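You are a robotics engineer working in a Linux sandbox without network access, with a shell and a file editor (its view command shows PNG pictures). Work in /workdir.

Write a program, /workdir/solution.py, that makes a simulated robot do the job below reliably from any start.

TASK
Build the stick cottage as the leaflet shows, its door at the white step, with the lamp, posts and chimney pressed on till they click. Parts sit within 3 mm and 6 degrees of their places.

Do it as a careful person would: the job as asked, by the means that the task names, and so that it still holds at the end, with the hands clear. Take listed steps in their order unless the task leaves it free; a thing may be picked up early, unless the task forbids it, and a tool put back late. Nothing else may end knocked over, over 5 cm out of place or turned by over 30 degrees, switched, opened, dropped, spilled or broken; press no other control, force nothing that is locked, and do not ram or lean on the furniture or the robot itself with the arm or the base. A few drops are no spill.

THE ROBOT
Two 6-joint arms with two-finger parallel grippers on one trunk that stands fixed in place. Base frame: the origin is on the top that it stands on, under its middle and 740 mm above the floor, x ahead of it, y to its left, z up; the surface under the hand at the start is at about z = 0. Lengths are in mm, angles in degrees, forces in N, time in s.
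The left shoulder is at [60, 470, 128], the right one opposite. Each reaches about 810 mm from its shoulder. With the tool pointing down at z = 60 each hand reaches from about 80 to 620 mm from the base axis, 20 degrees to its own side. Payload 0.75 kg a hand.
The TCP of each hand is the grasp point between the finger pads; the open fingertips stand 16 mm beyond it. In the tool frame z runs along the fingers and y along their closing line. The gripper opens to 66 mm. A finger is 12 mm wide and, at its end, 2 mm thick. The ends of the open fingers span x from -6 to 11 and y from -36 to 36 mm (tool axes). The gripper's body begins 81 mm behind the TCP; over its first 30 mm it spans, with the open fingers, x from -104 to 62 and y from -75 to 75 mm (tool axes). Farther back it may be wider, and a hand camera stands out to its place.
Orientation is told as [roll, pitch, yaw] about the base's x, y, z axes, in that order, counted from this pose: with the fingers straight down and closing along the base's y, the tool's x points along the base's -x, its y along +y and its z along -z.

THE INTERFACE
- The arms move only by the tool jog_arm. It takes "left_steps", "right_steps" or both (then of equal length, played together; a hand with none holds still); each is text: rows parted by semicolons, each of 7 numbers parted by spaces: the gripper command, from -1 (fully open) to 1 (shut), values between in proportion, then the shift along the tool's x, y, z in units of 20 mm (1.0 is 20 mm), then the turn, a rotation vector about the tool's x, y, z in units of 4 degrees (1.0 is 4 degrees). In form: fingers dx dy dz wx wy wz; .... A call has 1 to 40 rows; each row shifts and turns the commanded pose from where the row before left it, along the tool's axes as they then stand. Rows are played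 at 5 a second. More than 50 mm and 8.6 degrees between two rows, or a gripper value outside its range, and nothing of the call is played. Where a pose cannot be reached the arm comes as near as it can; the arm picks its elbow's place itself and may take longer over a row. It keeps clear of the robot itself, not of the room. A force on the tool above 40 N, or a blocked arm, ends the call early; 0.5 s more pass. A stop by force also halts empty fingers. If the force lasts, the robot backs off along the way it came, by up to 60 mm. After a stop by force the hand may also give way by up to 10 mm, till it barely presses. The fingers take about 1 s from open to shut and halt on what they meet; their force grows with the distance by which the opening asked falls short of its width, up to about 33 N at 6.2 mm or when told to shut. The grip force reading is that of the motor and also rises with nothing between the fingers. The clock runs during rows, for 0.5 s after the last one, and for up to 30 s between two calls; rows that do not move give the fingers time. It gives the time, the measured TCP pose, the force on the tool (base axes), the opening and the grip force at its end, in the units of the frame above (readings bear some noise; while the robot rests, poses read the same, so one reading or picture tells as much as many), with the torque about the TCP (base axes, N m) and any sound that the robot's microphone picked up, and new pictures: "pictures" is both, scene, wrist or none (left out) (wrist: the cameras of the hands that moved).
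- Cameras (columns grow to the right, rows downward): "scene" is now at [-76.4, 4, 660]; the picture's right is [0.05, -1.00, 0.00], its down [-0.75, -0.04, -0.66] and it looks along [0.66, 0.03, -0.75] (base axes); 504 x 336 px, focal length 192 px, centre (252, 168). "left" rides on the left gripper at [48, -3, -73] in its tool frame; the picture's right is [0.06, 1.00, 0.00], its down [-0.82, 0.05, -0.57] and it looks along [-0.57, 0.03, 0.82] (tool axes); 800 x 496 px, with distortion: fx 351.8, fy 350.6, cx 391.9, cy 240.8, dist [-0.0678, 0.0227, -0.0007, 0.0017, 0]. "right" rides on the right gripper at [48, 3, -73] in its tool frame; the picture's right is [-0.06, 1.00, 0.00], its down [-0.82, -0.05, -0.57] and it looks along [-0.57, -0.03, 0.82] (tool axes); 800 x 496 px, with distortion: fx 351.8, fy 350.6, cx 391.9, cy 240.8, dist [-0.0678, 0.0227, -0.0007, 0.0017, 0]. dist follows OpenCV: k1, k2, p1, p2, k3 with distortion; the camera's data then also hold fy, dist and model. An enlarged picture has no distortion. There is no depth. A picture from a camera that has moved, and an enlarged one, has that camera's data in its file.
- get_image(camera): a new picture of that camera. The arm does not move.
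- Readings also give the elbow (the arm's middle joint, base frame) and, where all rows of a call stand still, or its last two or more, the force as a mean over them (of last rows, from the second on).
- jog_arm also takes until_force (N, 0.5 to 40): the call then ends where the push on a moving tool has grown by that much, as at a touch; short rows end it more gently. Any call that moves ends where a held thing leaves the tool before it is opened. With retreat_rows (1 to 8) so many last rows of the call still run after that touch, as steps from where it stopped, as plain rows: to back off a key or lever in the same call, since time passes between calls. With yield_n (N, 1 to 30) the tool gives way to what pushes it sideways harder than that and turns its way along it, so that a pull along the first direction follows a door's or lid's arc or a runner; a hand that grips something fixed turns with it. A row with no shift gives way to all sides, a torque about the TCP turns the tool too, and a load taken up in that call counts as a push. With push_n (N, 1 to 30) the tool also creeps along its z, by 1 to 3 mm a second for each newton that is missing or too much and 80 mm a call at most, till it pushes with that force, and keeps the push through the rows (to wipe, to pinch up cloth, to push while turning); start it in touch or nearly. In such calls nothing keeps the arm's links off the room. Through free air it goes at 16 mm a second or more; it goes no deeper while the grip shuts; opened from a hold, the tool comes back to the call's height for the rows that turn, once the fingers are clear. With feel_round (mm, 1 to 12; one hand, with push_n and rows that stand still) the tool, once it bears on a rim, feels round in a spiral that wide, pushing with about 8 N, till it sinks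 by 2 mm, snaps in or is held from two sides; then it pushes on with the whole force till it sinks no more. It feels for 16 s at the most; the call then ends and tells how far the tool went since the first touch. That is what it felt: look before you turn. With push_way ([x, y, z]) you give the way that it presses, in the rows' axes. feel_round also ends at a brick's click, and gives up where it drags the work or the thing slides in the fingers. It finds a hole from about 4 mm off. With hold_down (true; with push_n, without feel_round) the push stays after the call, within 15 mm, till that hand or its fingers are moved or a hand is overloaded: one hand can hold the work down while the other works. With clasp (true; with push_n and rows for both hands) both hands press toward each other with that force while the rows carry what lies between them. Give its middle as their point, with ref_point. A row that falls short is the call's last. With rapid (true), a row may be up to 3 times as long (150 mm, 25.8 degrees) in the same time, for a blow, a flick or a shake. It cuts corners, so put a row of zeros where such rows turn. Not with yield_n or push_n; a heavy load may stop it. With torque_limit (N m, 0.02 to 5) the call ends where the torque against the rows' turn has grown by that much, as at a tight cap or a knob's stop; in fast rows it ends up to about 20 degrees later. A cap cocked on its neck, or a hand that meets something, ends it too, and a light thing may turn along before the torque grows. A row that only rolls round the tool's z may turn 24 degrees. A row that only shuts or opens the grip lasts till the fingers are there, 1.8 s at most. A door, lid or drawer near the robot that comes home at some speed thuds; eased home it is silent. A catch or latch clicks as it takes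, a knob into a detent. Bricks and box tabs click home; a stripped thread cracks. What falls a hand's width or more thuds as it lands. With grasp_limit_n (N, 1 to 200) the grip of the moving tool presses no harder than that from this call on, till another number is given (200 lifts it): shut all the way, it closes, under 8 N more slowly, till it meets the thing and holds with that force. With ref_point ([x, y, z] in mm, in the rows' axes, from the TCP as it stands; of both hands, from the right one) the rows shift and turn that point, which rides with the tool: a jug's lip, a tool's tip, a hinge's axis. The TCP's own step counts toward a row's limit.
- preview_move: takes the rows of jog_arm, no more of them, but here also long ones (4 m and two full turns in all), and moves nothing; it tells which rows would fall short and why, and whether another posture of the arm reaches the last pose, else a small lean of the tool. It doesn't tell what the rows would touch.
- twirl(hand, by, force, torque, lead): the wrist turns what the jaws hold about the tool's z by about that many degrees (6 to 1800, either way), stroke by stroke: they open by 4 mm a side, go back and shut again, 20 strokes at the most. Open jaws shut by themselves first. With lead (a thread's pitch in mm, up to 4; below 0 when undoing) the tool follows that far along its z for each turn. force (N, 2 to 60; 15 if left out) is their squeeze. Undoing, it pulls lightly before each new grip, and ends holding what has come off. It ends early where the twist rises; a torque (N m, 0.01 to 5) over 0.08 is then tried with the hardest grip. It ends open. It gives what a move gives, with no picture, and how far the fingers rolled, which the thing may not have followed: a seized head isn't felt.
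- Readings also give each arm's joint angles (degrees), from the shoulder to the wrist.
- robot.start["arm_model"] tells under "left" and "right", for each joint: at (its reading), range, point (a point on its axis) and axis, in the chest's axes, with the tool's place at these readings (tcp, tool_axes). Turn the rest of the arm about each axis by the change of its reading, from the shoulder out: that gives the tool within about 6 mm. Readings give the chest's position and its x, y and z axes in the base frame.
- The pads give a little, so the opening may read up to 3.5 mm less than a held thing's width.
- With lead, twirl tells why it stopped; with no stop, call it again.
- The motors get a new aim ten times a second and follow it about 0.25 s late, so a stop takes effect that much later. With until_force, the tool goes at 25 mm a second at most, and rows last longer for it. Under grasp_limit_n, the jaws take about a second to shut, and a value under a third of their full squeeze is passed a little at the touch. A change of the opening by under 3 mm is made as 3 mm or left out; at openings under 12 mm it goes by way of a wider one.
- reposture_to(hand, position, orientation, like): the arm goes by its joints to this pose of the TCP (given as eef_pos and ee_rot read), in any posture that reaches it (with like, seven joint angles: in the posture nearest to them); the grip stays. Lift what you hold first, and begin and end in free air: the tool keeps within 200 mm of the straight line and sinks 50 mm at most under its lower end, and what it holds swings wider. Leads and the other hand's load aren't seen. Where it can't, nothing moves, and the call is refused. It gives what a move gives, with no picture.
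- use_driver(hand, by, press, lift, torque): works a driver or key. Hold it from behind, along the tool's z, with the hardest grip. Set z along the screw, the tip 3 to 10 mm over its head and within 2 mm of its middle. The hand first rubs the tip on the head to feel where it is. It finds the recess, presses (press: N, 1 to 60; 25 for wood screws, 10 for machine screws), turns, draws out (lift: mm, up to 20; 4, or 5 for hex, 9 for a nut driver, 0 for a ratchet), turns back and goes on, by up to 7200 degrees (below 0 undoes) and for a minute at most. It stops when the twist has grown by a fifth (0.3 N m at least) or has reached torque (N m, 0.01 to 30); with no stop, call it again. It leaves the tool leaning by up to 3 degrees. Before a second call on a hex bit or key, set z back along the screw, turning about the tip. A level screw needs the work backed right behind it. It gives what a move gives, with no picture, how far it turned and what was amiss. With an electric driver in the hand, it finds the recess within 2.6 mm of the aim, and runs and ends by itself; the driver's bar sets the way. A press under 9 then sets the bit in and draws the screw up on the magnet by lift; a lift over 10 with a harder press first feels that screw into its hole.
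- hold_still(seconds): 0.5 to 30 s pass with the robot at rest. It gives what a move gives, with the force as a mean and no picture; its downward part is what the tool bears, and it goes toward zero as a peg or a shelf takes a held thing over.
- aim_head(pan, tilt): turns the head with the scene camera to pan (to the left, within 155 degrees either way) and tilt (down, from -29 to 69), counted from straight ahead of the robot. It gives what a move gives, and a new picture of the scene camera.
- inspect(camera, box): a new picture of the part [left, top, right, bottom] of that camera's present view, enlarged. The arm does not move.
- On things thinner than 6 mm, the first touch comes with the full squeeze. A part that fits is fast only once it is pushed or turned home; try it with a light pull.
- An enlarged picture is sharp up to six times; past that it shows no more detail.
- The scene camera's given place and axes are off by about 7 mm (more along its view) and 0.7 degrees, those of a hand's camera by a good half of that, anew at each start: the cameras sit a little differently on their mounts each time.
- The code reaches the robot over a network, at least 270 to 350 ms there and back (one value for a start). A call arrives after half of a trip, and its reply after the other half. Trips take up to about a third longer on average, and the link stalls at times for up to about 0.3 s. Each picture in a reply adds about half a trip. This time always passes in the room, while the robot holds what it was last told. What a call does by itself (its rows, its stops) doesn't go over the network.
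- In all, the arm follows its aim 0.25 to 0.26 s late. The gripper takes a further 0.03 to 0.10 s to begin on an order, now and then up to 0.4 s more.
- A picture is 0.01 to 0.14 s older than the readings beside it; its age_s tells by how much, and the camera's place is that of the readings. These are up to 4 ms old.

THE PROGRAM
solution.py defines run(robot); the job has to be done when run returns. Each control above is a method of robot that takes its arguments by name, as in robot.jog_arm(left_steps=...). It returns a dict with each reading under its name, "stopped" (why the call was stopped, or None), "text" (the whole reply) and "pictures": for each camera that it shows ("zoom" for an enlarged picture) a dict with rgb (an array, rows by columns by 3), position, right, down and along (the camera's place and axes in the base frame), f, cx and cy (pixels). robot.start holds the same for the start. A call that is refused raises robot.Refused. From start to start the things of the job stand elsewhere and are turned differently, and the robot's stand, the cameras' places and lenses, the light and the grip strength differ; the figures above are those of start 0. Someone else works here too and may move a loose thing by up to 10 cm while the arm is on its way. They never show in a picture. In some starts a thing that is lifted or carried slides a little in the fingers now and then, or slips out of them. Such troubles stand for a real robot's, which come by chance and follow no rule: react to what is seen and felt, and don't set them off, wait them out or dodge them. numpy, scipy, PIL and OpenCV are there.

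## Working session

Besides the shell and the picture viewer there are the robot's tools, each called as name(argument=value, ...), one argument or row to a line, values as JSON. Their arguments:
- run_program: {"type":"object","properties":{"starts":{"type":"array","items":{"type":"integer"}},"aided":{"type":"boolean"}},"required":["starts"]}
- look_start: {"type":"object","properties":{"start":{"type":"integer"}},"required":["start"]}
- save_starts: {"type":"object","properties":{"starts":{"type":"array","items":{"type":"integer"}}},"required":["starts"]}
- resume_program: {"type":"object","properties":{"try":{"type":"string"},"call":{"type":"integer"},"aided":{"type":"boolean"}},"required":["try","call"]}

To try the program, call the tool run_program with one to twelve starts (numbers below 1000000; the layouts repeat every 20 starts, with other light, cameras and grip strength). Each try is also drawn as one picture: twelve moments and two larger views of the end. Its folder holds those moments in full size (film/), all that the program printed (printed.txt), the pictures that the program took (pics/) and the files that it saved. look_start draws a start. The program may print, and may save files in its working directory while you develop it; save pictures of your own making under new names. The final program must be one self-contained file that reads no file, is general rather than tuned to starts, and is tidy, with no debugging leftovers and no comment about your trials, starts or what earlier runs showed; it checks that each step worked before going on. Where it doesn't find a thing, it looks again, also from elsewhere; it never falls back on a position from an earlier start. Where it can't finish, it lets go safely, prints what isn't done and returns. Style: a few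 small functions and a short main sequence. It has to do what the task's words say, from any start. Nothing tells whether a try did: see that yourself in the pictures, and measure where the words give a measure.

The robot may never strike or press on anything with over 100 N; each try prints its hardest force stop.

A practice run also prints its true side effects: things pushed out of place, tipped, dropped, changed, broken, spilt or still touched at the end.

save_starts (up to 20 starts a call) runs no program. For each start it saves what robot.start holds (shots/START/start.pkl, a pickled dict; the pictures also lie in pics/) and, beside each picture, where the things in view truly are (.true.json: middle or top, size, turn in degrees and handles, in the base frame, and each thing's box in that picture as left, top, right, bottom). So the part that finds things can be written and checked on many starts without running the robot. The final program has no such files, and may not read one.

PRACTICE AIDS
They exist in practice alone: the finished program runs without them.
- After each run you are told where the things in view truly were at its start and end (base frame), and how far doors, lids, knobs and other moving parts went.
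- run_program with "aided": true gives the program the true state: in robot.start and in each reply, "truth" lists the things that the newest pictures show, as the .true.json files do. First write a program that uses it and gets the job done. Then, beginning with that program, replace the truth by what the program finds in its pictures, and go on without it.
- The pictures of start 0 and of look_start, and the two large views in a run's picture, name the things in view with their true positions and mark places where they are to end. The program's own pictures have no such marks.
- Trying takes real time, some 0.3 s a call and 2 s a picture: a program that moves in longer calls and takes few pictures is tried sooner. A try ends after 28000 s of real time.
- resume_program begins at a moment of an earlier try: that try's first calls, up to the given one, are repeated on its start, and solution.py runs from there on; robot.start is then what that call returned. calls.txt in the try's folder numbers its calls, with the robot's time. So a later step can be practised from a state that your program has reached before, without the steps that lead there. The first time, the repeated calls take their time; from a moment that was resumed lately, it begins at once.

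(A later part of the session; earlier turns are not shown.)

```bash
cd /workdir && cat solution.py | sed -n 1,520p
```

```text
"""Builds the stick cottage: lamp, four posts, four walls, roof and chimney, in the leaflet's order.

All places are in the frame of the craft board (origin under its middle, x away from the robot, z up
from the table). The cameras find their own place from the grid printed on the board, and the parts
are measured by fitting their edges in the pictures.
"""
from contextlib import suppress
from functools import cache
from itertools import product

import cv2
import numpy as np
from numpy.linalg import inv, norm
from scipy.signal import fftconvolve
from scipy.spatial import ConvexHull
from scipy.spatial.transform import Rotation


# ---------------------------------------------------------------- poses

def frame(turn=np.eye(3), place=(0, 0, 0)):
    pose = np.eye(4)
    pose[:3, :3], pose[:3, 3] = turn, place
    return pose


def twist(v):
    """The pose for a shift (mm) and a rotation vector (degrees)."""
    return frame(Rotation.from_rotvec(v[3:], degrees=True).as_matrix(), v[:3])


def at(x=0, y=0, z=0, yaw=0):
    return twist([x, y, z, 0, 0, yaw])


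def step(a, b):
    """The shift and rotation vector that lead from pose a to pose b, in a's axes."""
    d = inv(a) @ b
    return np.r_[d[:3, 3], Rotation.from_matrix(d[:3, :3]).as_rotvec(degrees=True)]


def apart(a, b):
    """The same in the axes that both poses are given in."""
    return (step(a, b).reshape(2, 3) @ a[:3, :3].T).ravel()


def shifted(pose, change):
    """The pose shifted, and turned about its own origin, along the axes that it is given in."""
    return frame(twist(change)[:3, :3] @ pose[:3, :3], pose[:3, 3] + change[:3])


def level(pose, z):
    """The pose stood upright at this height."""
    return at(*pose[:2, 3], z, np.degrees(np.arctan2(pose[1, 0], pose[0, 0])))


def moved(pose, points):
    return np.asarray(points) @ pose[:3, :3].T + pose[:3, 3]


# ---------------------------------------------------------------- shapes

def block(x0, x1, y0, y1, z0, z1):
    return [[(x0, y0, z), (x1, y0, z), (x1, y1, z), (x0, y1, z)] for z in (z0, z1)]


def square(width, z0, z1, x=0, y=0):
    return block(x - width / 2, x + width / 2, y - width / 2, y + width / 2, z0, z1)


def drum(*rims):
    angles = np.radians(np.arange(0, 360, 12))
    return [[(r * np.cos(a), r * np.sin(a), z) for a in angles] for r, z in rims]


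class Shape:
    """Convex solids, each spanned by two rims, with points spread along their edges. Smooth ones show no edges."""

    def __init__(self, *solids, smooth=(), spacing=2.5):
        self.solids = solids = [np.array(s, float) for s in solids]
        hulls = [ConvexHull(np.reshape(s, (-1, 3))) for s in (*solids, *smooth)]
        self.corners = np.vstack([hull.points for hull in hulls])
        self.planes = [np.unique(hull.equations.round(5), axis=0) for hull in hulls]
        edges = [(a, b) for s in solids for rim in s for a, b in zip(rim, np.roll(rim, 1, 0))]
        edges += [pair for s in solids if s.shape[1] <= 4 for pair in zip(*s)]
        points, tangents = [], []
        for a, b in edges:
            count = int(np.ceil(norm(b - a) / spacing))
            points += [a + (b - a) * (i + 0.5) / count for i in range(count)]
            tangents += [(b - a) / norm(b - a)] * count
        self.points, self.tangents = np.array(points), np.array(tangents)

    def hides(self, pose, eye, points, margin=-0.2):
        """Which lines of sight from the eye to the points pass through the shape, grown by margin."""
        eye, points = moved(inv(pose), eye), moved(inv(pose), points)
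        hidden = np.zeros(len(points), bool)
        for planes in self.planes:
            rate = (points - eye) @ planes[:, :3].T + 1e-9
            cross = (margin - planes[:, 3] - planes[:, :3] @ eye) / rate
            enter, leave = np.where(rate < 0, cross, 0).max(1), np.where(rate > 0, cross, 1).min(1)
            hidden |= (0 < enter) & (enter < np.minimum(leave, 1))
        return hidden

    def gap(self, pose, points):
        """About how far the nearest of the points is from the shape; below zero inside it."""
        points = moved(inv(pose), points)
        return min((points @ planes[:, :3].T + planes[:, 3]).max(1).min() for planes in self.planes)


BOARD_HALF, BOARD_TOP = np.array([150, 370]), 19
GRID_PITCH, GRID_PHASE = 20, np.array([0, 10])
POST_RACKS = [(45, 125), (-45, 125), (45, 180), (-45, 180)]
WALL_RACKS = [(62, 305), (-55, 245), (62, -315), (-55, -315)]
RACKS = Shape(*[square(27, 19, 31, x, y) for x, y in POST_RACKS],
              *[block(x - 46, x + 46, y - 7.5, y + 7.5, 19, 31) for x, y in WALL_RACKS])
PLOT = Shape(square(132.2, 0, 13.8), block(-65.2, -50.1, -16, 16, 13.8, 17.6), spacing=4)
LAMP = Shape(drum((20.2, 0), (20.2, 15.3)), smooth=[drum((17.3, 15.3), (11, 23.5))])
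POST = Shape(square(16, 0.4, 9.6), square(8, 9.6, 79.3),
             *[square(5.5, 9.6, 79.3, x, y) for x in (-5.2, 5.2) for y in (-5.2, 5.2)])
WALL = Shape(block(-40.4, 40.4, -2, 2, 0, 70))
CHIMNEY = Shape(square(17.9, 0.2, 26), square(20.6, 26, 30), spacing=1.5)
ROOF = Shape(*[[[(side * 56.8, y, 9.5), (side * 55.7, y, 7.9), (0, y, 45), (0, y, 47.4)] for y in (-56.8, 56.8)]
               for side in (-1, 1)],
             [[(-52.5, y, 9.3), (52.5, y, 9.3), (0, y, 45.4)] for y in (-52.9, 52.9)],
             block(-3, 3, -19, 55.3, 41, 61), square(24, 35, 51, 0, -31), square(7.1, 51, 60, 0, -31))


# ---------------------------------------------------------------- vision

class View:
    """A picture with its lens; pose is the camera's place in the board's frame once that is known."""

    def __init__(self, picture, pose=None):
        self.rgb = np.asarray(picture["rgb"], np.float32)
        self.focal = picture["f"]
        self.lens = np.array([[self.focal, 0, picture["cx"]],
                              [0, picture.get("fy", self.focal), picture["cy"]], [0, 0, 1]], float)
        self.dist = np.array(picture.get("dist", np.zeros(5)), float)
        axes = np.array([picture["right"], picture["down"], picture["along"]]).T
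        self.read = frame(Rotation.from_matrix(axes).as_matrix(), picture["position"])
        self.pose = self.read if pose is None else pose
        red, _, blue = cv2.split(cv2.GaussianBlur(self.rgb, (0, 0), 1.5))
        blueness = np.where(red < 200, np.log((blue + 8) / (red + 8)), -1)
        self.warmth = np.percentile(blueness, 98.5) - blueness
        self.blue = self.warmth < 0.15
        soft = cv2.GaussianBlur(np.sqrt(self.rgb + 10), (0, 0), 0.8)
        self.slopes = [cv2.Scharr(soft, -1, *axis) / 32 for axis in ((1, 0), (0, 1))]

    def pixels(self, points):
        """Where points of the board's frame show; those out of view lie far off the picture."""
        p = moved(inv(self.pose), points)
        x, y = np.clip(p[:, :2] / np.maximum(p[:, 2:], 1e-3), -1.6, 1.6).T
        k1, k2, p1, p2, k3 = self.dist
        r = x * x + y * y
        gain = 1 + r * (k1 + r * (k2 + r * k3))
        bent = np.c_[x * gain + 2 * p1 * x * y + p2 * (r + 2 * x * x), y * gain + p1 * (r + 2 * y * y) + 2 * p2 * x * y]
        return bent * np.diag(self.lens)[:2] + self.lens[:2, 2]

    def rays(self, pixels):
        """Lines of sight in the camera's axes."""
        flat = cv2.undistortPointsIter(np.asarray(pixels, float).reshape(-1, 1, 2), self.lens, self.dist,
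                                       None, None, (cv2.TERM_CRITERIA_COUNT, 12, 0)).reshape(-1, 2)
        return np.c_[flat, np.ones(len(flat))]

    def on_level(self, pixels, z):
        """The points at height z that show at these pixels."""
        ways = self.rays(pixels) @ self.pose[:3, :3].T
        return self.pose[:3, 3] + ways * (z - self.pose[2, 3]) / np.minimum(ways[:, 2:], -1e-3)

    def samples(self, spacing):
        """Points at the board's height that show at evenly spread pixels, and how far their colour is from its blue."""
        rows, columns = np.mgrid[:self.rgb.shape[0]:spacing, :self.rgb.shape[1]:spacing].reshape(2, -1)
        return self.on_level(np.c_[columns, rows], BOARD_TOP), self.warmth[rows, columns]

    def inside(self, pixels, border=4):
        return ((pixels > border) & (pixels < np.array(self.rgb.shape[1::-1]) - 1 - border)).all(1)


def grid_pieces(view):
    """Pieces of the printed grid: rays to their points, the piece of each point, and the board axis
    that it runs along."""
    width = 1.4
    x = np.arange(-6, 7)
    bell = np.exp(-x * x / 2 / width ** 2) / (width * np.sqrt(2 * np.pi))
    kernels = [bell, bell * x / width ** 2, bell * (x * x - bell @ (x * x)) / width ** 4]
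    grey = np.log(view.rgb.mean(2) + 10)
    gx, gy, xx, yy, xy = [cv2.sepFilter2D(grey, -1, kernels[i], kernels[j])
                          for i, j in ((1, 0), (0, 1), (2, 0), (0, 2), (1, 1))]
    unevenness = np.hypot((xx - yy) / 2, xy)
    ridge = np.maximum(unevenness - (xx + yy) / 2, 1e-9)
    angle = np.arctan2(2 * xy, xx - yy) / 2
    offset = (gy * np.cos(angle) - gx * np.sin(angle)) / ridge
    board = cv2.erode(view.blue.astype(np.uint8), np.ones((7, 7)), borderValue=0) > 0
    if board.sum() < 3000:
        return None
    line = board & (abs(offset) < 0.55) & (ridge > 0.4 * np.percentile(ridge[board], 95)) & (unevenness > 0.35 * ridge)
    rows, columns = np.nonzero(line)
    tangent = np.c_[np.cos(angle[line]), np.sin(angle[line])]
    pixels = np.c_[columns, rows] + tangent[:, ::-1] * [-1, 1] * offset[line][:, None]
    rays = view.rays(pixels)
    normals = np.cross(rays, view.rays(pixels + tangent)) @ view.pose[:3, :3].T
    along = (abs(normals[:, 1]) < abs(normals[:, 0])).astype(int)
    piece = np.zeros(len(rays), int)
    for axis in (0, 1):
        spots = rows[along == axis], columns[along == axis]
        mask = np.zeros(line.shape, np.uint8)
        mask[spots] = 1
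        piece[along == axis] = 2 * cv2.connectedComponents(cv2.dilate(mask, np.ones((2, 2))))[1][spots] + axis
    long = np.bincount(piece)[piece] >= 10
    return (rays[long], np.unique(piece[long], return_inverse=True)[1], along[long]) if long.sum() > 200 else None


def lock_on_grid(pose, rays, piece, along):
    """A rough camera pose, up to whole cells: its turn from the lines' directions, its height from their
    spacing and its place from their phase."""
    pose = pose.copy()
    moments = np.zeros((piece.max() + 1, 3, 3))
    np.add.at(moments, piece, rays[:, :, None] * rays[:, None, :])
    spread, axes = np.linalg.eigh(moments)
    ways = np.eye(3)[along[np.unique(piece, return_index=True)[1]]]
    trust = np.minimum(spread[:, 1] / np.percentile(spread[:, 1], 80), 1)
    for scale in (0.2, 0.15, 0.1, 0.07, 0.05, 0.03, 0.03, 0.02, 0.02):
        normals = axes[:, :, 0] @ pose[:3, :3].T
        miss, slope = (normals * ways).sum(1), np.cross(normals, ways)
        weighted = slope.T * trust / (1 + (miss / scale) ** 2) ** 2
        turn = np.linalg.solve(weighted @ slope + 1e-3 * np.eye(3), -weighted @ miss)
        pose[:3, :3] = Rotation.from_rotvec(turn).as_matrix() @ pose[:3, :3]
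    some = slice(None, None, len(rays) // 500 + 1)
    heights = (pose[2, 3] - BOARD_TOP) * np.linspace(0.85, 1.15, 61)
    found = []
    for tilt in np.mgrid[-3:4, -2:3].reshape(2, -1).T * 0.8:
        tilted = shifted(pose, np.r_[0, 0, 0, tilt, 0])
        sights = rays[some] @ tilted[:3, :3].T
        spots = (sights * np.eye(3)[1 - along[some]]).sum(1) / -sights[:, 2]
        waves = np.exp(2j * np.pi / GRID_PITCH * heights[:, None] * spots) @ np.eye(2)[1 - along[some]]
        peak = abs(waves).sum(1).argmax()
        tilted[2, 3] = BOARD_TOP + heights[peak]
        tilted[:2, 3] += wrapped(GRID_PHASE - np.angle(waves[peak]) / 2 / np.pi * GRID_PITCH - pose[:2, 3])
        found.append((tilted, abs(waves[peak]).sum()))
    return best(found)[0]


def wrapped(length):
    return (length + GRID_PITCH / 2) % GRID_PITCH - GRID_PITCH / 2


def settle_on_grid(pose, rays, along, focal):
    """The camera pose near this one that puts the points on the grid, the share of them that it does, and
    its covariance (mm and degrees, in the board's axes)."""
    across = np.eye(3)[1 - along]
    for scale in (5, 4, 3, 2, 1.5, 1, 1, 0.7, 0.7, 0.7):
        sights = rays @ pose[:3, :3].T
        depth = (BOARD_TOP - pose[2, 3]) / sights[:, 2]
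        spots = sights * depth[:, None]
        slope = across - np.outer((sights * across).sum(1) / sights[:, 2], [0, 0, 1])
        in_pixels = focal / depth / norm(slope, axis=1)
        miss = wrapped(((spots + pose[:3, 3]) * across).sum(1) - GRID_PHASE[1 - along]) * in_pixels
        slope = np.c_[slope, np.radians(np.cross(spots, slope))] * in_pixels[:, None]
        weighted = slope.T / (1 + (miss / scale) ** 2) ** 2
        spread = inv(weighted @ slope + 1e-3 * np.eye(6))
        pose = shifted(pose, -spread @ weighted @ miss)
    share = min(np.mean(abs(miss[along == axis]) < 1) if (along == axis).sum() > 40 else 0 for axis in (0, 1))
    return pose, share, 10 * spread


def cover(eye, spots, things, margin=0):
    """Which lines of sight these things, grown by margin, stand in."""
    return np.any([shape.hides(pose, eye, spots, margin) for shape, pose in things], axis=0)


def right_cell(view, things):
    """The shift by whole cells after which the blue in the picture lies where the board should be bare."""
    spots, warmth = view.samples(14)

    def wrongly_blue(shift):
        bare = spots[warmth < 0.15] + shift
        return np.sum((abs(bare[:, :2]) > BOARD_HALF).any(1) | cover(view.pose[:3, 3] + shift, bare, things)) + norm(shift) / 5

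    return min((np.array([i, j, 0]) * GRID_PITCH for i in range(-2, 3) for j in range(-2, 3)), key=wrongly_blue)


def locate(view, things=None):
    """Corrects the camera's pose by the grid and gives its covariance, or None if the grid isn't made out.
    With things to go by, the pose may be some cells off beforehand."""
    pieces = grid_pieces(view)
    if pieces is None:
        return None
    rays, _, along = pieces
    pose, share, spread = settle_on_grid(view.pose, rays, along, view.focal)
    if things or share < 0.8:
        pose, share, spread = settle_on_grid(lock_on_grid(view.pose, *pieces), rays, along, view.focal)
    if share < 0.8 or norm(step(view.pose, pose)[3:]) > 12:
        return None
    view.pose = pose
    if things:
        view.pose = at(*right_cell(view, things)) @ pose
    return spread


def enlarge(robot, camera, view, centre, radius):
    """An enlarged picture of the surroundings of a point, from the camera that took this view."""
    half = radius * view.focal / norm(centre - view.pose[:3, 3])
    size = np.array(view.rgb.shape[1::-1])
    half = np.minimum(half * size / size[1], size / 2)
    middle = np.clip(view.pixels([centre])[0], half, size - half)
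    box = [int(edge) for edge in (*(middle - half), *(middle + half))]
    return View(robot.inspect(camera=camera, box=box)["pictures"]["zoom"], view.pose)


def edge_marks(view, shape, pose, pivot, others, reach):
    """For each visible edge point: how it moves across its edge (pixels per mm and degree about the pivot),
    and the offsets and strengths of the picture's edges that lie within reach (mm) of it."""
    points, eye = moved(pose, shape.points), view.pose[:3, 3]
    pixels = view.pixels(points)
    tangent = view.pixels(moved(pose, shape.points + shape.tangents)) - pixels
    scale = view.focal / norm(points - eye, axis=1)
    seen = view.inside(pixels) & (norm(tangent, axis=1) > 0.12 * scale) & ~shape.hides(pose, eye, points)
    for other, place in others:
        seen &= ~other.hides(place, eye, points)
    if not seen.any():
        return np.zeros((0, 6)), np.zeros((0, 6)), np.zeros((0, 6))
    points, pixels, tangent = points[seen], pixels[seen], tangent[seen] / norm(tangent[seen], axis=1)[:, None]
    normal = tangent[:, ::-1] * [-1, 1]
    slope = np.array([((view.pixels(moved(pivot @ twist(0.1 * unit) @ inv(pivot), points)) - pixels) * normal).sum(1) / 0.1
                      for unit in np.eye(6)]).T
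    span = int(np.clip(reach * scale[seen].mean(), 5, 40))
    path = (pixels[:, None] + np.arange(-span, span + 1)[:, None] * normal[:, None]).astype(np.float32)
    gx, gy = [cv2.remap(s, path[..., 0], path[..., 1], cv2.INTER_LINEAR) for s in view.slopes]
    across, lengthwise = [norm(gx * d[:, :1, None] + gy * d[:, 1:, None], axis=2) for d in (normal, tangent)]
    before, here, after = across[:, :-2], across[:, 1:-1], across[:, 2:]
    strength = np.maximum(here - 1.5 * lengthwise[:, 1:-1] - 0.05, 0) * ((here > before) & (here >= after))
    offset = np.arange(1 - span, span) + (before - after) / np.minimum(2 * (before - 2 * here + after), -1e-6)
    strongest = np.argsort(-strength, axis=1)[:, :6]
    strength = np.take_along_axis(strength, strongest, 1)
    return slope, np.take_along_axis(offset, strongest, 1).clip(-span, span), strength / (strength + 0.4)


def fit(shape, pose, doubt, views, others=(), pivot=np.eye(4)):
    """Fits the shape's edges to the views. doubt is how far it may lie from pose (mm and degrees, along the
    axes of pivot, a frame on the shape). Gives the pose, and the share of its edges that were found there."""
    doubt, change, share = np.array(doubt, float), np.zeros(6), 0
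    first = pose
    for tries, widths in ((80, (5, 3.5, 2.5, 1.8, 1.3, 1, 1)), (1, (1.5, 1, 0.8, 0.8)), (1, (1, 0.7, 0.7))):
        reach = 2 + (tries > 1) * 2 * (doubt[:3].max() + doubt[3:].max() / 2)
        marks = [edge_marks(view, shape, pose, pose @ pivot, others, reach) for view in views]
        slope, offset, strength = map(np.vstack, zip(*marks))
        if len(slope) < 12:
            return first, 0
        trials = np.random.default_rng(0).normal(size=(tries, 6)) * doubt * np.linspace(0, 1.3, tries)[:, None]
        for width in widths:
            match = strength * np.exp(-0.5 * ((offset - (trials @ slope.T)[..., None]) / width) ** 2)
            total = match.sum(2) + 0.08
            weighted = slope.T * (match.sum(2) / total)[:, None] * 0.3 / width ** 2
            pull = ((match * offset).sum(2) / total) @ slope * 0.3 / width ** 2 - change / doubt ** 2
            trials = np.linalg.solve(weighted @ slope + np.diag(doubt ** -2), pull[..., None])[..., 0]
        winner = (0.3 * np.log(total).sum(1) - 0.5 * (((trials + change) / doubt) ** 2).sum(1)).argmax()
        change, share = change + trials[winner], np.mean(total[winner] > 0.2)
        pose = pose @ pivot @ twist(trials[winner]) @ inv(pivot)
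    return pose, share


def best(fits):
    """Of poses with their scores, the pair that scores highest."""
    return max(fits, key=lambda each: each[1], default=(None, 0))


def evidence(view, others, spacing):
    """Spots on the board with 1 where something that is none of the others hides it, and -1 where it is bare."""
    spots, warmth = view.samples(spacing)
    unknown = (abs(spots[:, :2]) < BOARD_HALF - 4).all(1) & ~cover(view.pose[:3, 3], spots, others, 2.5)
    return spots, np.where(warmth < 0.15, -1, unknown & (warmth > 0.42))


def misfit(view, shape, pose, others):
    """The share of the picture around the shape that doesn't go with its outline."""
    spots, sign = evidence(view, others, 5)
    inner, outer, near = [shape.hides(pose, view.pose[:3, 3], spots, margin) for margin in (-1.5, 1.5, 8)]
    return np.sum(inner & (sign < 0) | near & ~outer & (sign > 0)) / max(np.sum(near & (sign != 0)), 1)


def search(view, shape, poses, others):
    """Slides the shape's outline in each of the poses over what the others don't account for. Gives the poses
    shifted to where they cover most of it and leave least of it around them."""
    spacing = 2
    size = -(-np.array(view.rgb.shape[:2]) // spacing)
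    spots, sign = evidence(view, others, spacing)
    sign, found = sign.reshape(size), []
    for pose in poses:
        for _ in range(2):
            outline, near = [shape.hides(pose, view.pose[:3, 3], spots, margin)[::-1].reshape(size) * 1.0 for margin in (0, 6)]
            match = fftconvolve(sign, outline) - fftconvolve(sign.clip(0), near - outline)
            shift = (np.unravel_index(match.argmax(), match.shape) - size + 1)[::-1] * spacing
            middle = moved(pose, shape.corners.mean(0))
            pose = at(*view.on_level(view.pixels([middle]) + shift, middle[2])[0] - middle) @ pose
        found.append((pose, match.max()))
    return [pose for pose, score in found if score > max(0.85 * best(found)[1], 10)]


# ---------------------------------------------------------------- arms

JOINTS = [0, 1, 3, 4, 5, 6]
SAG = np.array([0, 0.8, 0.6, 0, 0, 0])
STIFFNESS = np.array([80, 265, 227, 45, 60, 14])
FIRST_DOUBT = np.r_[2, 0.7, 0.7, 3, 3, 3, 15, 15, 2, 0.3, 0.3, 0.5, 1.5, 1.5, 1.5, 0.3, 0.3, 0.3]
DOWN = frame(np.diag([-1, 1, -1]))
TIP = at(3.3, 0, 16.4)
WIDE = 66


class Trouble(Exception):
    """The job can't go on."""


class Setback(Trouble):
    """Something isn't where it was thought to be; a new look may help."""


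def finger_solids(opening, length):
    t, w = length / 37.5, opening / 2
    rims = (-5, 5, w, w + 1.5, 0), (-5 - 12 * t, 5 + 7.6 * t, w + 3 * t, w + 1.5 + 15.8 * t, -length)
    return [[[(x0, side * y0, z), (x1, side * y0, z), (x1, side * y1, z), (x0, side * y1, z)] for x0, x1, y0, y1, z in rims]
            for side in (-1, 1)]


@cache
def gripper(opening):
    """Fingers, slides, body and camera, in the frame of the point between the fingertips."""
    slides = [block(-30, 23, side * (opening / 2 + 3), side * (opening / 2 + 33), -98, -55) for side in (-1, 1)]
    body, camera = block(-107, 59, -75, 75, -130, -98), block(30, 65, -22, 22, -120, -94)
    return Shape(*finger_solids(opening, 60), *slides, body, camera, spacing=5)


class Chain:
    """The kinematics of one arm, up to the point between the fingertips, in the base frame."""

    def __init__(self, model, chest):
        self.zero, self.range, self.point, self.axis = [np.array(model[key], float)[JOINTS]
                                                        for key in ("at", "range", "point", "axis")]
        self.point += chest
        self.axis /= norm(self.axis, axis=1)[:, None]
        axes = Rotation.from_matrix(np.transpose(model["tool_axes"])).as_matrix()
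        self.tip = frame(axes, np.add(model["tcp"], chest)) @ TIP

    def forward(self, angles):
        """The pose, and how it changes with each joint."""
        pose, axes, points = np.eye(4), [], []
        turns = Rotation.from_rotvec(self.axis * (angles - self.zero)[:, None], degrees=True).as_matrix()
        for axis, point, turn in zip(self.axis, self.point, turns):
            axes.append(pose[:3, :3] @ axis)
            points.append(moved(pose, point))
            pose = pose @ frame(turn, point - turn @ point)
        pose = pose @ self.tip
        return pose, np.radians(np.c_[np.cross(axes, pose[:3, 3] - points), axes].T)

    def solve(self, goal, angles):
        """The joint angles near these that reach the goal, or None."""
        for _ in range(25):
            pose, slope = self.forward(angles)
            miss = np.r_[goal[:3, 3] - pose[:3, 3], Rotation.from_matrix(goal[:3, :3] @ pose[:3, :3].T).as_rotvec()]
            change = np.linalg.lstsq(slope, miss, rcond=None)[0]
            angles = (angles + change / max(1, abs(change).max() / 30)).clip(*self.range.T)
            if abs(change).max() < 0.01:
                return angles
        return None


def eased(count):
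    t = np.arange(1, count + 1) / count
    return t - np.sin(2 * np.pi * t) / 4 / np.pi


def rows_for(way, mm, degrees):
    return int(np.ceil(max(norm(way[:3]) / mm, norm(way[3:]) / degrees, 0.01)))


class Hand:
    """One arm with its camera. Its pose is that of the fingertips, in the board's frame. The errors of its
    joint readings, of the board's place and of the gripper's (six each) are learnt from every picture of the grid."""

    def __init__(self, robot, name, base, landmarks):
        self.robot, self.name, self.base, self.landmarks = robot, name, base, landmarks
        self.chain = Chain(robot.start["arm_model"][name], robot.start["chest position"])
        self.opening, self.heading, self.aim = WIDE, np.zeros(6), None
        self.other, self.load, self.snaps, self.pops = None, None, 0, 0
        self.errors, self.doubt, self.sightings = np.zeros(18), np.diag(FIRST_DOUBT ** 2), []
        self.note(robot.start)
        self.view = View(robot.start["pictures"][name])
        self.view.pose = inv(self.read) @ self.view.read
        shape = Shape(*finger_solids(WIDE, 37.5))
        fingers, _ = best(fit(shape, at(*shift), [3, 3, 3, 0.3, 0.3, 0.3], [self.view])
                          for shift in product((-5, 0, 5), repeat=3))
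        self.eye = inv(fingers) @ self.view.pose

    def note(self, reply):
        self.reply, self.width = reply, reply[self.name + "_gripper_width"]
        turn = Rotation.from_euler("xyz", reply[self.name + "_ee_rot"], degrees=True).as_matrix()
        self.read = frame(turn, reply[self.name + "_eef_pos"]) @ DOWN @ TIP
        joints = np.array(reply[self.name + "_joint angles"])[JOINTS]
        finer = self.chain.solve(self.read, joints)
        self.angles = joints if finer is None else finer

    @property
    def pose(self):
        return self.pose_at(self.angles)

    @property
    def slack(self):
        """How far friction lets each joint trail its aim."""
        reach = norm(self.read[:2, 3] - self.chain.point[1, :2])
        return np.array([0.28, 0.0014 * reach, 0.001 * reach, 0.13, 0.18, 0.26])

    def pose_at(self, angles, more_error=0):
        errors = self.errors + more_error
        return twist(errors[6:12]) @ self.base @ self.chain.forward(angles + errors[:6])[0] @ twist(errors[12:])

    def angles_for(self, pose, near=None):
        """The joint angles for a pose, near the given ones or else in the usual posture. None if out of reach."""
        pose = inv(twist(self.errors[6:12]) @ self.base) @ pose @ inv(twist(self.errors[12:]))
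        if near is None:
            x, y = pose[:2, 3] - self.chain.point[1, :2]
```

```bash
cd /workdir && cat solution.py | sed -n 520,830p
```

```text
            x, y = pose[:2, 3] - self.chain.point[1, :2]
            waist, yaw = np.degrees([np.arctan2(y, x), np.arctan2(-pose[1, 0], -pose[0, 0])]) * self.chain.axis[0, 2]
            near = np.array([waist, 20, 70, 0, 90, (waist - yaw + 180) % 360 - 180])
        angles = self.chain.solve(pose, near + self.errors[:6])
        return None if angles is None else angles - self.errors[:6]

    def elbow_at(self, pose):
        """How far the elbow is bent with the hand at this pose; below zero if the arm doesn't reach it well."""
        angles = self.angles_for(pose)
        return -1 if angles is None or abs(angles[5]) > 150 or abs(angles[4]) < 15 else angles[2]

    def raised(self, angles, z):
        """The joint angles with the fingertips taken up to z; at full stretch the shoulder alone does that."""
        pose = self.pose_at(angles)
        rise = max(z - pose[2, 3], 0)
        upright = self.angles_for(at(z=rise) @ pose, angles)
        if upright is not None and upright[2] > 30:
            return upright
        return angles - np.eye(6)[1] * rise / abs(self.chain.forward(angles)[1][2, 1])

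    def look(self):
        """A picture of the hand's camera. While its place may be half a cell off, the landmarks tell the cell."""
        camera = self.pose @ self.eye
        slope = np.array([apart(camera, self.pose_at(self.angles, 0.01 * unit) @ self.eye) for unit in np.eye(18)]).T / 0.01
        unsure = np.diag(slope @ self.doubt @ slope.T)[:2].max() > 2 ** 2
        self.view = View(self.robot.get_image(camera=self.name)["pictures"][self.name], camera)
        spread = locate(self.view, self.landmarks() if unsure else None)
        if spread is not None:
            self.sightings.insert(0, (self.angles, self.view.pose, slope, inv(spread + np.diag([0.1] * 3 + [0.03] * 3) ** 2)))
            self.learn()
        self.view.pose = self.pose @ self.eye
        return self.view

    def learn(self):
        """Fits the errors to the camera's places so far. Old ones count for less, and odd ones for little."""
        for _ in range(6):
            normal, pull = np.diag(FIRST_DOUBT ** -2), -self.errors / FIRST_DOUBT ** 2
            for age, (angles, seen, slope, weight) in enumerate(self.sightings):
                miss = apart(self.pose_at(angles) @ self.eye, seen)
                weighted = slope.T @ weight / (1 + miss @ weight @ miss / 30) / (1 + age)
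                normal, pull = normal + weighted @ slope, pull + weighted @ miss
            self.doubt = inv(normal)
            self.errors = self.errors + self.doubt @ pull
            if pull @ self.doubt @ pull < 1:
                break

    def play(self, steps):
        rows = [np.r_[1 - 2 * self.opening / WIDE, s[:3] / 20, s[3:] / 4] for s in steps]
        text = "; ".join(" ".join(f"{value:.5f}" for value in row) for row in rows)
        reply = self.robot.jog_arm(**{self.name + "_steps": text})
        self.note(reply)
        self.other.note(reply)
        self.snaps += reply["text"].count("snap")
        self.pops += reply["text"].count("pop")

    def grip(self, opening):
        self.opening = opening
        self.play([np.zeros(6)] * 3)

    def drive(self, aims):
        """Plays the changes between these aims of the joints. False if it was stopped."""
        poses = [self.chain.forward(aim - SAG)[0] @ inv(TIP) for aim in aims]
        self.aim, steps = aims[-1], []
        for start, end in zip(poses, poses[1:]):
            way = step(start, end)
            count = rows_for(way, 45, 8)
            steps += [step(twist(way * i / count), twist(way * (i + 1) / count)) for i in range(count)]
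        steps += [np.zeros(6)] * 2
        for first in range(0, len(steps), 40):
            self.play(steps[first:first + 40])
            if self.reply["stopped"]:
                return False
        return True

    def follow(self, path):
        """Moves through these joint angles. A joint that turns is led by its slack; one that doesn't is eased,
        or it would creep."""
        slack = self.slack
        turned, aims = self.angles, [self.angles + slack * self.heading]
        self.heading = self.heading * (abs(np.array(path) - turned).max(0) > 0.06)
        for angles in path:
            moving = abs(angles - turned) > 0.06
            self.heading, turned = np.where(moving, np.sign(angles - turned), self.heading), np.where(moving, angles, turned)
            aims.append(angles + slack * self.heading)
        if not self.drive(aims):
            raise Setback(f"the {self.name} arm was stopped on its way")

    def swing(self, *stops):
        """Moves by the joints through these angles."""
        path = [self.angles]
        for end in stops:
            start = path[-1]
            path += [start + (end - start) * t for t in eased(rows_for(step(self.pose_at(start), self.pose_at(end)), 25, 5))]
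        self.follow(path[1:])

    def path(self, poses):
        path = [self.angles]
        for pose in poses:
            path.append(self.angles_for(pose, path[-1]))
            if path[-1] is None:
                raise Trouble(f"the {self.name} arm does not reach that far")
        return path[1:]

    def go(self, *goals, pace):
        """Moves along straight lines, by about pace mm or degrees a row."""
        poses = [self.pose]
        for goal in goals:
            start, way = poses[-1], step(poses[-1], goal)
            poses += [start @ twist(way * t) for t in eased(rows_for(way, pace, pace))]
        self.follow(self.path(poses[1:]))

    def come_in(self, goal, way):
        """Backs off and eases in to the goal along way, every joint from the side that it will go on from.
        Friction then leaves the same error each time, which a second call takes out."""
        end, back = self.path([goal, at(*-12 * np.array(way)) @ goal])
        back = back - end
        aside = np.where(back > 0.3, 0.7, -0.7)
        out = [self.angles + back / 2, end + back + aside / 2, end + back + aside, end + back + aside]
        self.follow(out + [end + back * t ** 1.6 + aside * max(1.25 * t - 0.25, 0) ** 1.6 for t in np.linspace(0.9, 0, 10)])

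    def nudge(self, held, goal):
        """Brings a held thing right over a goal that is very near, with the wrist alone, which has the least friction."""
        def miss(turn=0):
            return apart(goal, self.pose_at(self.angles + turn) @ held)[[0, 1, 5]]

        wrist = np.eye(6)[3:]
        for _ in range(4):
            if (abs(miss()) < [0.7, 0.7, 1.3]).all():
                return
            turn = -0.6 * np.linalg.solve(np.transpose([miss(unit) - miss() for unit in wrist]), miss()) @ wrist
            self.follow([self.angles + turn * t for t in eased(3)])

    def press(self, force, point):
        """Bends the joints' springs so that a point of the hand pushes straight down with this force (N).
        The push is short; a long one would let things creep sideways."""
        pose, slope = self.chain.forward(self.angles + self.errors[:6])
        sink = -(slope[:3] + np.cross(slope[3:].T, pose[:3, :3] @ point).T)[2]
        bend = force * np.degrees(np.degrees(sink) / 1000 / STIFFNESS)
        shoulder = np.eye(6)[1] * self.slack * np.sign(bend)
        self.heading = np.zeros(6)
        self.drive([self.aim, *(self.angles + shoulder + bend * share for share in (0.3, 0.7, 1, 1, 1, 0.4)), self.angles])


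# ---------------------------------------------------------------- the kit and the site

class Kind:
    """How a kind of part is held and put in: the point and the width that the fingers take, how far their tips
    reach past it, the turn after which it looks the same, how deep it goes into its seat, the height under which
    the seat has surely caught it, and if it clicks."""

    def __init__(self, shape, point, width, reach, same, depth, caught, clicks=False, across=0):
        self.shape, self.width, self.depth, self.caught, self.clicks = shape, width, depth, caught, clicks
        self.turns, self.point, self.reach = range(0, 360, same), point, reach
        self.yaws = range(across, 360, min(same, 180))

    def grasp(self, yaw, lean):
        return at(*self.point, yaw) @ twist([0, 0, 0, 0, -lean, 0]) @ DOWN @ at(z=self.reach)


class Part:
    """pose is where it is, and home where it was taken from. place is where it goes, seen from the part that is
    its base. grasp is the planned pose of the fingertips on it, and held its pose as seen from them."""

    def __init__(self, name, kind, hand, start, base=None, place=None):
        self.name, self.kind, self.shape, self.hand = name, kind, kind.shape, hand
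        self.pose, self.base, self.place = at(*start, BOARD_TOP), base, place
        self.home = self.grasp = self.held = None

    @property
    def goal(self):
        return self.base.pose @ self.place


def kit():
    """The plot, and then the parts in the leaflet's order."""
    lamp = Kind(LAMP, (0, 0, 12.5), 40, 5, same=30, depth=5, caught=8, clicks=True)
    post = Kind(POST, (0, 0, 64), 16, 8, same=90, depth=10, caught=6.5, clicks=True)
    wall = Kind(WALL, (0, 0, 58), 4, 8, same=180, depth=70, caught=64)
    door = Kind(WALL, (0, 0, 58), 4, 8, same=360, depth=70, caught=64)
    cover = Kind(ROOF, (0, 5, 54), 6, 5, same=360, depth=7, caught=4.5, across=90)
    stack = Kind(CHIMNEY, (0, 0, 18), 18, 8, same=90, depth=9, caught=7, clicks=True)
    corners = {"back right": (45, -45), "front right": (-45, -45), "back left": (45, 45), "front left": (-45, 45)}
    plot = Part("plot", Kind(PLOT, None, 0, 0, same=360, depth=0, caught=0), None, (0, 0))
    roof = Part("roof", cover, "right", (45, -195), plot, at(0, 0, 75))
    return [plot,
            Part("lamp", lamp, "right", (-90, -150), plot, at(0, 0, 14)),
            *[Part(name + " post", post, "left", rack, plot, at(*corners[name], 4)) for name, rack in zip(corners, POST_RACKS)],
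            Part("plain wall", wall, "left", WALL_RACKS[0], plot, at(45, 0, 14, -90)),
            Part("left window wall", wall, "left", WALL_RACKS[1], plot, at(0, 45, 14)),
            Part("right window wall", wall, "right", WALL_RACKS[2], plot, at(0, -45, 14, 180)),
            Part("door wall", door, "right", WALL_RACKS[3], plot, at(-45, 0, 14, 90)),
            roof,
            Part("chimney", stack, "right", (-90, -235), roof, at(0, -31, 51))]


def find_board(scene):
    """The board's place in the base frame, roughly: the rectangle around the largest patch of blue."""
    patches = cv2.connectedComponents(cv2.dilate(scene.blue.astype(np.uint8), np.ones((15, 15))))[1] * scene.blue
    pixels = np.argwhere(patches == 1 + np.bincount(patches.ravel())[1:].argmax())[:, ::-1]
    middle, _, yaw = cv2.minAreaRect(scene.on_level(pixels, BOARD_TOP)[:, :2].astype(np.float32))
    return at(*middle, 0, (yaw + 45) % 90 - 45)


class Site:
    """What stands where on the board, and the cameras and hands around it."""

    def __init__(self, robot):
        self.robot, self.parts = robot, kit()
        self.plot, *self.todo = self.parts
        self.posts, self.roof, self.due = [part for part in self.todo if part.shape is POST], self.todo[-1].base, 0
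        self.scene = View(robot.start["pictures"]["scene"])
        board = find_board(self.scene)
        self.scene.pose = inv(board) @ self.scene.read
        self.hands = {name: Hand(robot, name, inv(board), self.things) for name in ("left", "right")}
        self.hands["left"].other, self.hands["right"].other = self.hands["right"], self.hands["left"]

    def survey(self):
        """Finds where the three cameras stand over the board."""
        for hand in self.hands.values():
            hand.look()
        for hand in self.hands.values():
            self.stand_by(hand)
        for radius in (150, 220, 110):
            closer = enlarge(self.robot, "scene", self.scene, self.plot.pose[:3, 3], radius)
            if locate(closer, self.things()) is not None:
                self.scene.pose = closer.pose
                return
        raise Trouble("the board's grid is not made out")

    @property
    def clicks(self):
        """How many clicks have taken and not let go again."""
        return sum(hand.snaps - hand.pops for hand in self.hands.values())

    def things(self, but=None):
        return [(RACKS, at())] + [(part.shape, part.pose) for part in self.parts if part is not but]

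    def grippers(self, but=None):
        return [(gripper(round(hand.width)), hand.pose) for hand in self.hands.values() if hand is not but]

    def around(self, part):
        """All that may hide this part."""
        return self.things(part) + self.grippers()

    def gap(self, points, hand, part=None):
        """How far the points are from the board, the other hand and all things but this part."""
        others = self.things(part) + self.grippers(hand)
        return min(points[:, 2].min() - BOARD_TOP, *[shape.gap(pose, points) for shape, pose in others])

    def travel(self, hand, goal):
        """Goes up, across and down to the goal, high enough to clear everything with what the hand holds."""
        points = gripper(round(hand.width)).points
        if hand.load:
            points = np.vstack([points, moved(hand.load.held, hand.load.shape.points)])
        end = hand.angles_for(goal)
        if end is None:
            raise Trouble(f"the {hand.name} arm does not reach that far")
        for z in range(90, 300, 8):
            across = np.linspace(hand.raised(hand.angles, z), hand.raised(end, z), 25)
            swept = (moved(hand.pose_at(angles), points) for angles in across)
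            if all(each[:, 2].min() > 85 and self.gap(each, hand, hand.load) > 15 for each in swept):
                break
        hand.swing(across[0], across[-1], end)

    def stand_by(self, hand):
        """Parks a hand on its own side, from where its camera watches the plot."""
        side = 1 if hand.name == "left" else -1
        park = at(0, 280 * side, 190 if hand.load else 150, -90 * side) @ twist([0, 0, 0, 0, -20, 0]) @ DOWN
        if norm(step(hand.pose, park)) > 20:
            self.travel(hand, park)
            if hand.load:
                hand.load.pose = hand.pose @ hand.load.held
            else:
                hand.grip(WIDE)
            hand.look()

    def views(self, hand, centre):
        """Pictures of a point from the working hand, the other hand and the head."""
        hand.other.view.pose = hand.other.pose @ hand.other.eye
        return [hand.look(), enlarge(self.robot, hand.other.name, hand.other.view, centre, 95),
                enlarge(self.robot, "scene", self.scene, centre, 95)]

    def track(self, part, views):
        """Follows the plot or the roof, which slide at a touch."""
        fits = []
        for doubt in (2, 5, 8):
            fits.append(fit(part.shape, part.pose, [doubt, doubt, 0.01, 0.01, 0.01, 0.8 + doubt / 3], views, self.around(part)))
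            if fits[-1][1] > 0.6:
                break
        pose, share = best(fits)
        if share < 0.4:
            raise Setback(f"the {part.name} is not where it was")
        part.pose = level(pose, part.pose[2, 3])

    def spot(self, hand, part, doubt):
        """Measures a part that lies before the hand's camera."""
        view, others = hand.look(), self.around(part)
        pose, share = fit(part.shape, part.pose, [doubt, doubt, 0.3, 0.5, 0.5, doubt], [view], others)
        wrong = misfit(view, part.shape, pose, others)
        if share < 0.4 or wrong > 0.05:
            raise Setback("it is not where it was")
        part.pose = pose

    def outlooks(self, hand, centre):
        """Wide pictures around a point: from the head, from the parked hand and from the hand above it."""
        self.stand_by(hand)
        yield enlarge(self.robot, "scene", self.scene, centre, 170)
        yield hand.look()
        self.travel(hand, at(*centre[:2] - [60, 0], 210) @ DOWN)
        yield hand.look()
```

```bash
cd /workdir && cat solution.py | sed -n 830,1137p
```

```text
    def find(self, hand, part):
        """Looks for a part on the board around its last place."""
        home = level(part.pose, BOARD_TOP)
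        turns = [home @ at(yaw=yaw) for yaw in range(0, part.kind.turns.step, 15)]
        for view in self.outlooks(hand, home[:3, 3]):
            views, others = [view, hand.look()], self.around(part)
            fits = [fit(part.shape, pose, [3, 3, 0.01, 0.01, 0.01, 5], views, others)
                    for pose in (home, *search(view, part.shape, turns, others))]
            pose, share = best(each for each in fits if misfit(view, part.shape, each[0], others) < 0.1)
            if share > 0.45:
                part.pose = level(pose, BOARD_TOP)
                return
        raise Trouble(f"the {part.name} is not seen standing on the board")

    def add(self, part):
        """From now on the part moves with its base, unless it is to bear another."""
        self.todo.remove(part)
        self.due += part.kind.clicks
        if all(other.base is not part for other in self.todo):
            self.parts.remove(part)
            part.base.shape = Shape(*part.base.shape.solids, *[moved(part.place, solid) for solid in part.shape.solids])


# ---------------------------------------------------------------- the job

def plan(site, hand, part):
    """The most upright grasp with which the arm reaches the part and its place, and the place as it is then turned.
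    A part that stands too close by another thing is taken higher up."""
    kind = part.kind
    for (lift, room), lean in product([(0, 4), (0.75 * kind.reach, 0)], range(0, 60, 5)):
        found = []
        for grasp in (at(z=lift) @ kind.grasp(yaw, lean) for yaw in kind.yaws):
            start = part.pose @ grasp
            if hand.elbow_at(at(z=55) @ start) < 35 or site.gap(moved(start, gripper(kind.width + 20).points), hand, part) < room:
                continue
            for place in (part.place @ at(yaw=turn) for turn in kind.turns):
                end = part.base.pose @ place @ grasp
                elbow = hand.elbow_at(at(z=kind.depth + 16) @ end)
                if elbow >= 40 and site.gap(moved(end, gripper(kind.width + 12).points), hand, part) > 1:
                    found.append((norm(step(start, end)[3:]) / 90 + end[0, 0] + start[0, 0] / 2 - elbow / 30, grasp, place))
        if found:
            return min(found, key=lambda each: each[0])[1:]
    raise Trouble("the arm reaches it with no grasp")


def check_grip(hand, part):
    if not max(part.kind.width - 4, 0.6) < hand.width < part.kind.width + 3:
        raise Setback("it is not in the fingers")


def descend(hand, goal, height):
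    """Settles at this height over the goal, and goes straight down to it."""
    for _ in range(4):
        hand.come_in(at(z=height) @ goal, (0, 0, -1))
        miss = apart(hand.pose, goal)
        if norm(miss[:2]) < 1.2:
            break
    hand.go(at(z=miss[2]) @ hand.pose, pace=6)


def take(site, hand, part):
    """Picks the part up and notes how it sits in the fingers."""
    part.grasp, part.place = plan(site, hand, part)
    hand.grip(part.kind.width + 20)
    height = part.shape.corners[:, 2].max() - part.grasp[2, 3] + 10
    site.travel(hand, at(z=height + 10) @ part.pose @ part.grasp)
    site.spot(hand, part, 3)
    descend(hand, part.pose @ part.grasp, height)
    site.spot(hand, part, 1)
    hand.grip(0)
    check_grip(hand, part)
    part.home = part.pose
    part.pose = fit(part.shape, part.pose, [1.5, 1.5, 0.3, 1, 1, 1.5], [hand.look()], site.around(part))[0]
    hand.load, part.held = part, inv(hand.pose) @ part.pose
    hand.go(at(z=20) @ hand.pose, pace=6)


def release(hand):
    """Opens the fingers a little and draws them back."""
    hand.grip(hand.load.kind.width + 12)
    hand.load = None
    hand.go(hand.pose @ at(z=-45), pace=8)


def measure(site, hand, part, hanging=True):
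    """Looks where the part's base is, and how the part has slid and turned between the flat pads."""
    check_grip(hand, part)
    part.pose = hand.pose @ part.held
    views = site.views(hand, moved(part.pose, [0, 0, 10]))
    site.track(part.base, views)
    pads = at(z=-part.kind.reach)
    slid = step(pads, part.held @ part.grasp @ pads) * [1, 0.5, 1, 0, 1, 0]
    expected = hand.pose @ pads @ twist(slid) @ inv(part.grasp @ pads)
    play, drops = (2, (0, 4, 8, 12, -4)) if hanging else (0.2, (0,))
    fits = [fit(part.shape, expected @ at(z=-drop), [play, 0.5, play, 0.6, 3, 0.6], views, site.around(part), part.grasp @ pads)
            for drop in drops]
    part.pose, share = best((pose, share - norm(step(expected, pose)) / 300) for pose, share in fits)
    if share < 0.35:
        raise Setback("it is not made out in the fingers")
    part.held = inv(hand.pose) @ part.pose


def off_by(hand, part):
    """How far the held part is from its place, by the arm's readings."""
    return apart(part.goal, hand.pose @ part.held)


def way_in(part):
    """The poses through which a part goes into the mouth of its seat. A wall goes in corner by corner."""
    top = part.goal @ at(z=part.kind.depth)
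    if part.shape is not WALL:
        return [top @ at(z=4), top @ at(z=-5)]
    side = 1 if part.held[0, 0] > 0 else -1
    tilted = [top @ twist([side * x, 0, z, 0, side * 5, 0]) @ at(-side * 40.5) for x, z in ((39, 4), (41.2, -8))]
    return [*tilted, top @ at(z=-12)]


def line_up(site, hand, part):
    """Brings the part just over its seat, till the cameras find it there."""
    def miss():
        return apart(hand.pose @ part.held, way_in(part)[0])

    measure(site, hand, part)
    way = apart(*way_in(part)[:2])[:3]
    change = miss()
    for attempt in range(16):
        hand.come_in(shifted(hand.pose @ part.held, change) @ inv(part.held), way / norm(way))
        limit = np.array([1, 1, 3, 1.3, 1.3, 1.3]) * (0.6 + 0.03 * attempt) * (1 if part.shape in (WALL, ROOF) else 1.4)
        if (abs(miss()) < limit).all():
            measure(site, hand, part)
            if (abs(miss()) < limit).all():
                return
        change = miss() * np.where(abs(miss()) > limit, np.where(abs(miss()) > 2 * limit, 1, 0.75), [0.5, 0.5, 0.5, 0, 0, 0])
    raise Setback("the hand does not settle over its seat")


def enter(hand, part):
    """Lowers the lined-up part into the mouth of its seat, and slides it lightly about while it hangs on the edge."""
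    first, *rest = way_in(part)
    off = at(z=first[2, 3] - part.pose[2, 3]) @ part.pose @ inv(first)
    hand.go(*[off @ pose @ inv(part.held) for pose in rest], pace=2.5)
    for i in range(1, 8):
        height = off_by(hand, part)[2]
        if height < part.kind.caught - 0.5:
            return
        aside = 0.3 * np.sqrt(i) * np.array([np.cos(2.4 * i), np.sin(2.4 * i)])
        hand.go(part.goal @ at(*aside, height - 1.3) @ inv(part.held), pace=1)


def is_caught(site, hand, part):
    """Whether the cameras find the part in the mouth of its seat; a wall has to be in both grooves."""
    measure(site, hand, part, hanging=False)
    if part.shape is WALL:
        ends = moved(inv(part.goal) @ part.pose, [(-40.5, 0, 0), (40.5, 0, 0)])
        return abs(ends[:, 1]).max() < 2.2 and ends[:, 2].max() < part.kind.depth - 4
    return off_by(hand, part)[2] < part.kind.caught


def centre_roof(site, hand, part):
    """Draws the roof by its chimney to the middle of its play. At the end of it, a hard press would lever posts out."""
    roof = part.base
    views = site.views(hand, roof.pose[:3, 3])
    site.track(site.plot, views)
    hand.nudge(part.held, roof.goal @ part.place)
    roof.pose = roof.goal


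def send_home(site, hand, part, clicks):
    """Takes the part from the mouth of its seat to the bottom, pressing harder till so many clicks hold."""
    if part.shape is WALL:
        hand.go(part.goal @ at(z=1) @ inv(part.held), pace=5)
    for force in (5, 15, 18, 21, 24, 27, 27) * part.kind.clicks:
        if site.clicks < clicks and norm(off_by(hand, part)[:3]) < 12:
            if force > 5 and part.base is not site.plot:
                centre_roof(site, hand, part)
            hand.press(force, part.held[:3, 3])


def put(site, hand, part):
    """Carries the held part to its place, seats it and lets go. One that clicks has to be heard."""
    site.travel(hand, at(z=12) @ way_in(part)[0] @ inv(part.held))
    snaps, clicks = hand.snaps, site.clicks + 1
    for _ in range(8):
        line_up(site, hand, part)
        enter(hand, part)
        if part.kind.clicks and hand.snaps > snaps or is_caught(site, hand, part):
            send_home(site, hand, part, clicks)
        if hand.snaps > snaps if part.kind.clicks else off_by(hand, part)[2] < min(part.kind.caught, 7):
            part.pose = part.goal
            return release(hand)
        hand.go(at(z=part.kind.depth + 16 - off_by(hand, part)[2]) @ hand.pose, pace=4)
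    raise Trouble("it does not go into its seat")


def confirm(site, hand, part):
    """Whether the part, now let go, sits at its place."""
    views = site.views(hand, moved(part.pose, [0, 0, 30]))
    site.track(part.base, views)
    pose, share = fit(part.shape, part.goal, [1.5, 1.5, 2, 1.5, 1.5, 2], views, site.around(part))
    miss = step(part.goal, pose)
    if part.kind.clicks or share > 0.4 and norm(miss[:3]) < 3.5 and norm(miss[3:]) < 5:
        part.pose = part.goal
        return True
    if share < 0.4:
        raise Setback("it is not seen at its place")
    part.pose = pose
    return False


def recover(site, hand, part):
    """After a setback: looks where the other loose parts stand by now. Then looks for the part's base if the part
    is still held, and else for the part."""
    try:
        check_grip(hand, part)
    except Setback:
        hand.load = None
        hand.grip(part.kind.width + 20)
    site.stand_by(hand)
    for other in site.todo:
        if other is not part and other.shape not in (POST, WALL):
            with suppress(Trouble):
                site.find(site.hands[other.hand], other)
    site.stand_by(hand.other)
    if not hand.load:
        return site.find(hand, part)
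    site.stand_by(hand)
    try:
        site.track(part.base, site.views(hand, part.base.pose[:3, 3]))
    except Setback:
        site.find(hand, site.plot)


def build_in(site, part):
    hand = site.hands[part.hand]
    site.stand_by(hand.other)
    for _ in range(5):
        try:
            if not hand.load:
                take(site, hand, part)
            put(site, hand, part)
            if confirm(site, hand, part):
                return site.add(part)
        except Setback as setback:
            print(f"Setback with the {part.name}: {setback}. Looking again.")
            recover(site, hand, part)
    raise Trouble("it could not be put in place")


def press_post(site, hand, post, force):
    """Presses on the top of a post with an edge of the shut fingertips, as upright as the arm reaches it."""
    def elbow(tips):
        return hand.elbow_at(at(z=25) @ post.goal @ tips)

    for lean in (15, 30, 45, 55):
        tips = max((at(z=POST.corners[:, 2].max(), yaw=yaw) @ twist([0, 0, 0, 0, -lean, 0]) @ DOWN @ at(-5)
                    for yaw in range(0, 360, 30)), key=elbow)
        if elbow(tips) > 40:
            break
    hand.grip(0)
    site.travel(hand, at(z=25) @ post.goal @ tips)
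    site.track(site.plot, site.views(hand, post.goal[:3, 3]))
    descend(hand, post.goal @ tips, 10)
    hand.press(force, (5, 0, 0))
    hand.go(at(z=25) @ hand.pose, pace=6)


def refasten(site, last):
    """A post has popped loose: presses the posts down, those near the last part first, till no click is missing.
    If the roof is on, the other hand lifts it off meanwhile."""
    hand, covered = site.hands["left"], site.roof not in site.todo
    if covered:
        site.todo.insert(0, site.roof)
        take(site, hand.other, site.roof)
    site.stand_by(hand.other)
    for force, post in product((15, 24), sorted(site.posts, key=lambda post: norm(step(last.goal, post.goal)[:2]))):
        if site.clicks < site.due and post not in site.todo:
            with suppress(Trouble):
                press_post(site, hand, post, force)
    if covered:
        build_in(site, site.roof)


def clear_away(site, hand):
    """Sets what the hand still holds down where it came from, and parks the hand."""
    if hand.load:
        goal = hand.load.home @ inv(hand.load.held)
        site.travel(hand, at(z=30) @ goal)
        descend(hand, goal, 18)
        release(hand)
    site.stand_by(hand)


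def run(robot):
    site = Site(robot)
    try:
        site.survey()
        for part in list(site.todo):
            build_in(site, part)
            if site.clicks < site.due:
                refasten(site, part)
    except (Trouble, robot.Refused) as trouble:
        print(f"Stopped at the {site.todo[0].name}: {trouble}. Not built in:", ", ".join(part.name for part in site.todo))
    if site.clicks < site.due:
        print(f"Only {site.clicks} of the {site.due} parts that were pressed on are heard to hold.")
    for hand in site.hands.values():
        with suppress(Trouble, robot.Refused):
            clear_away(site, hand)
```

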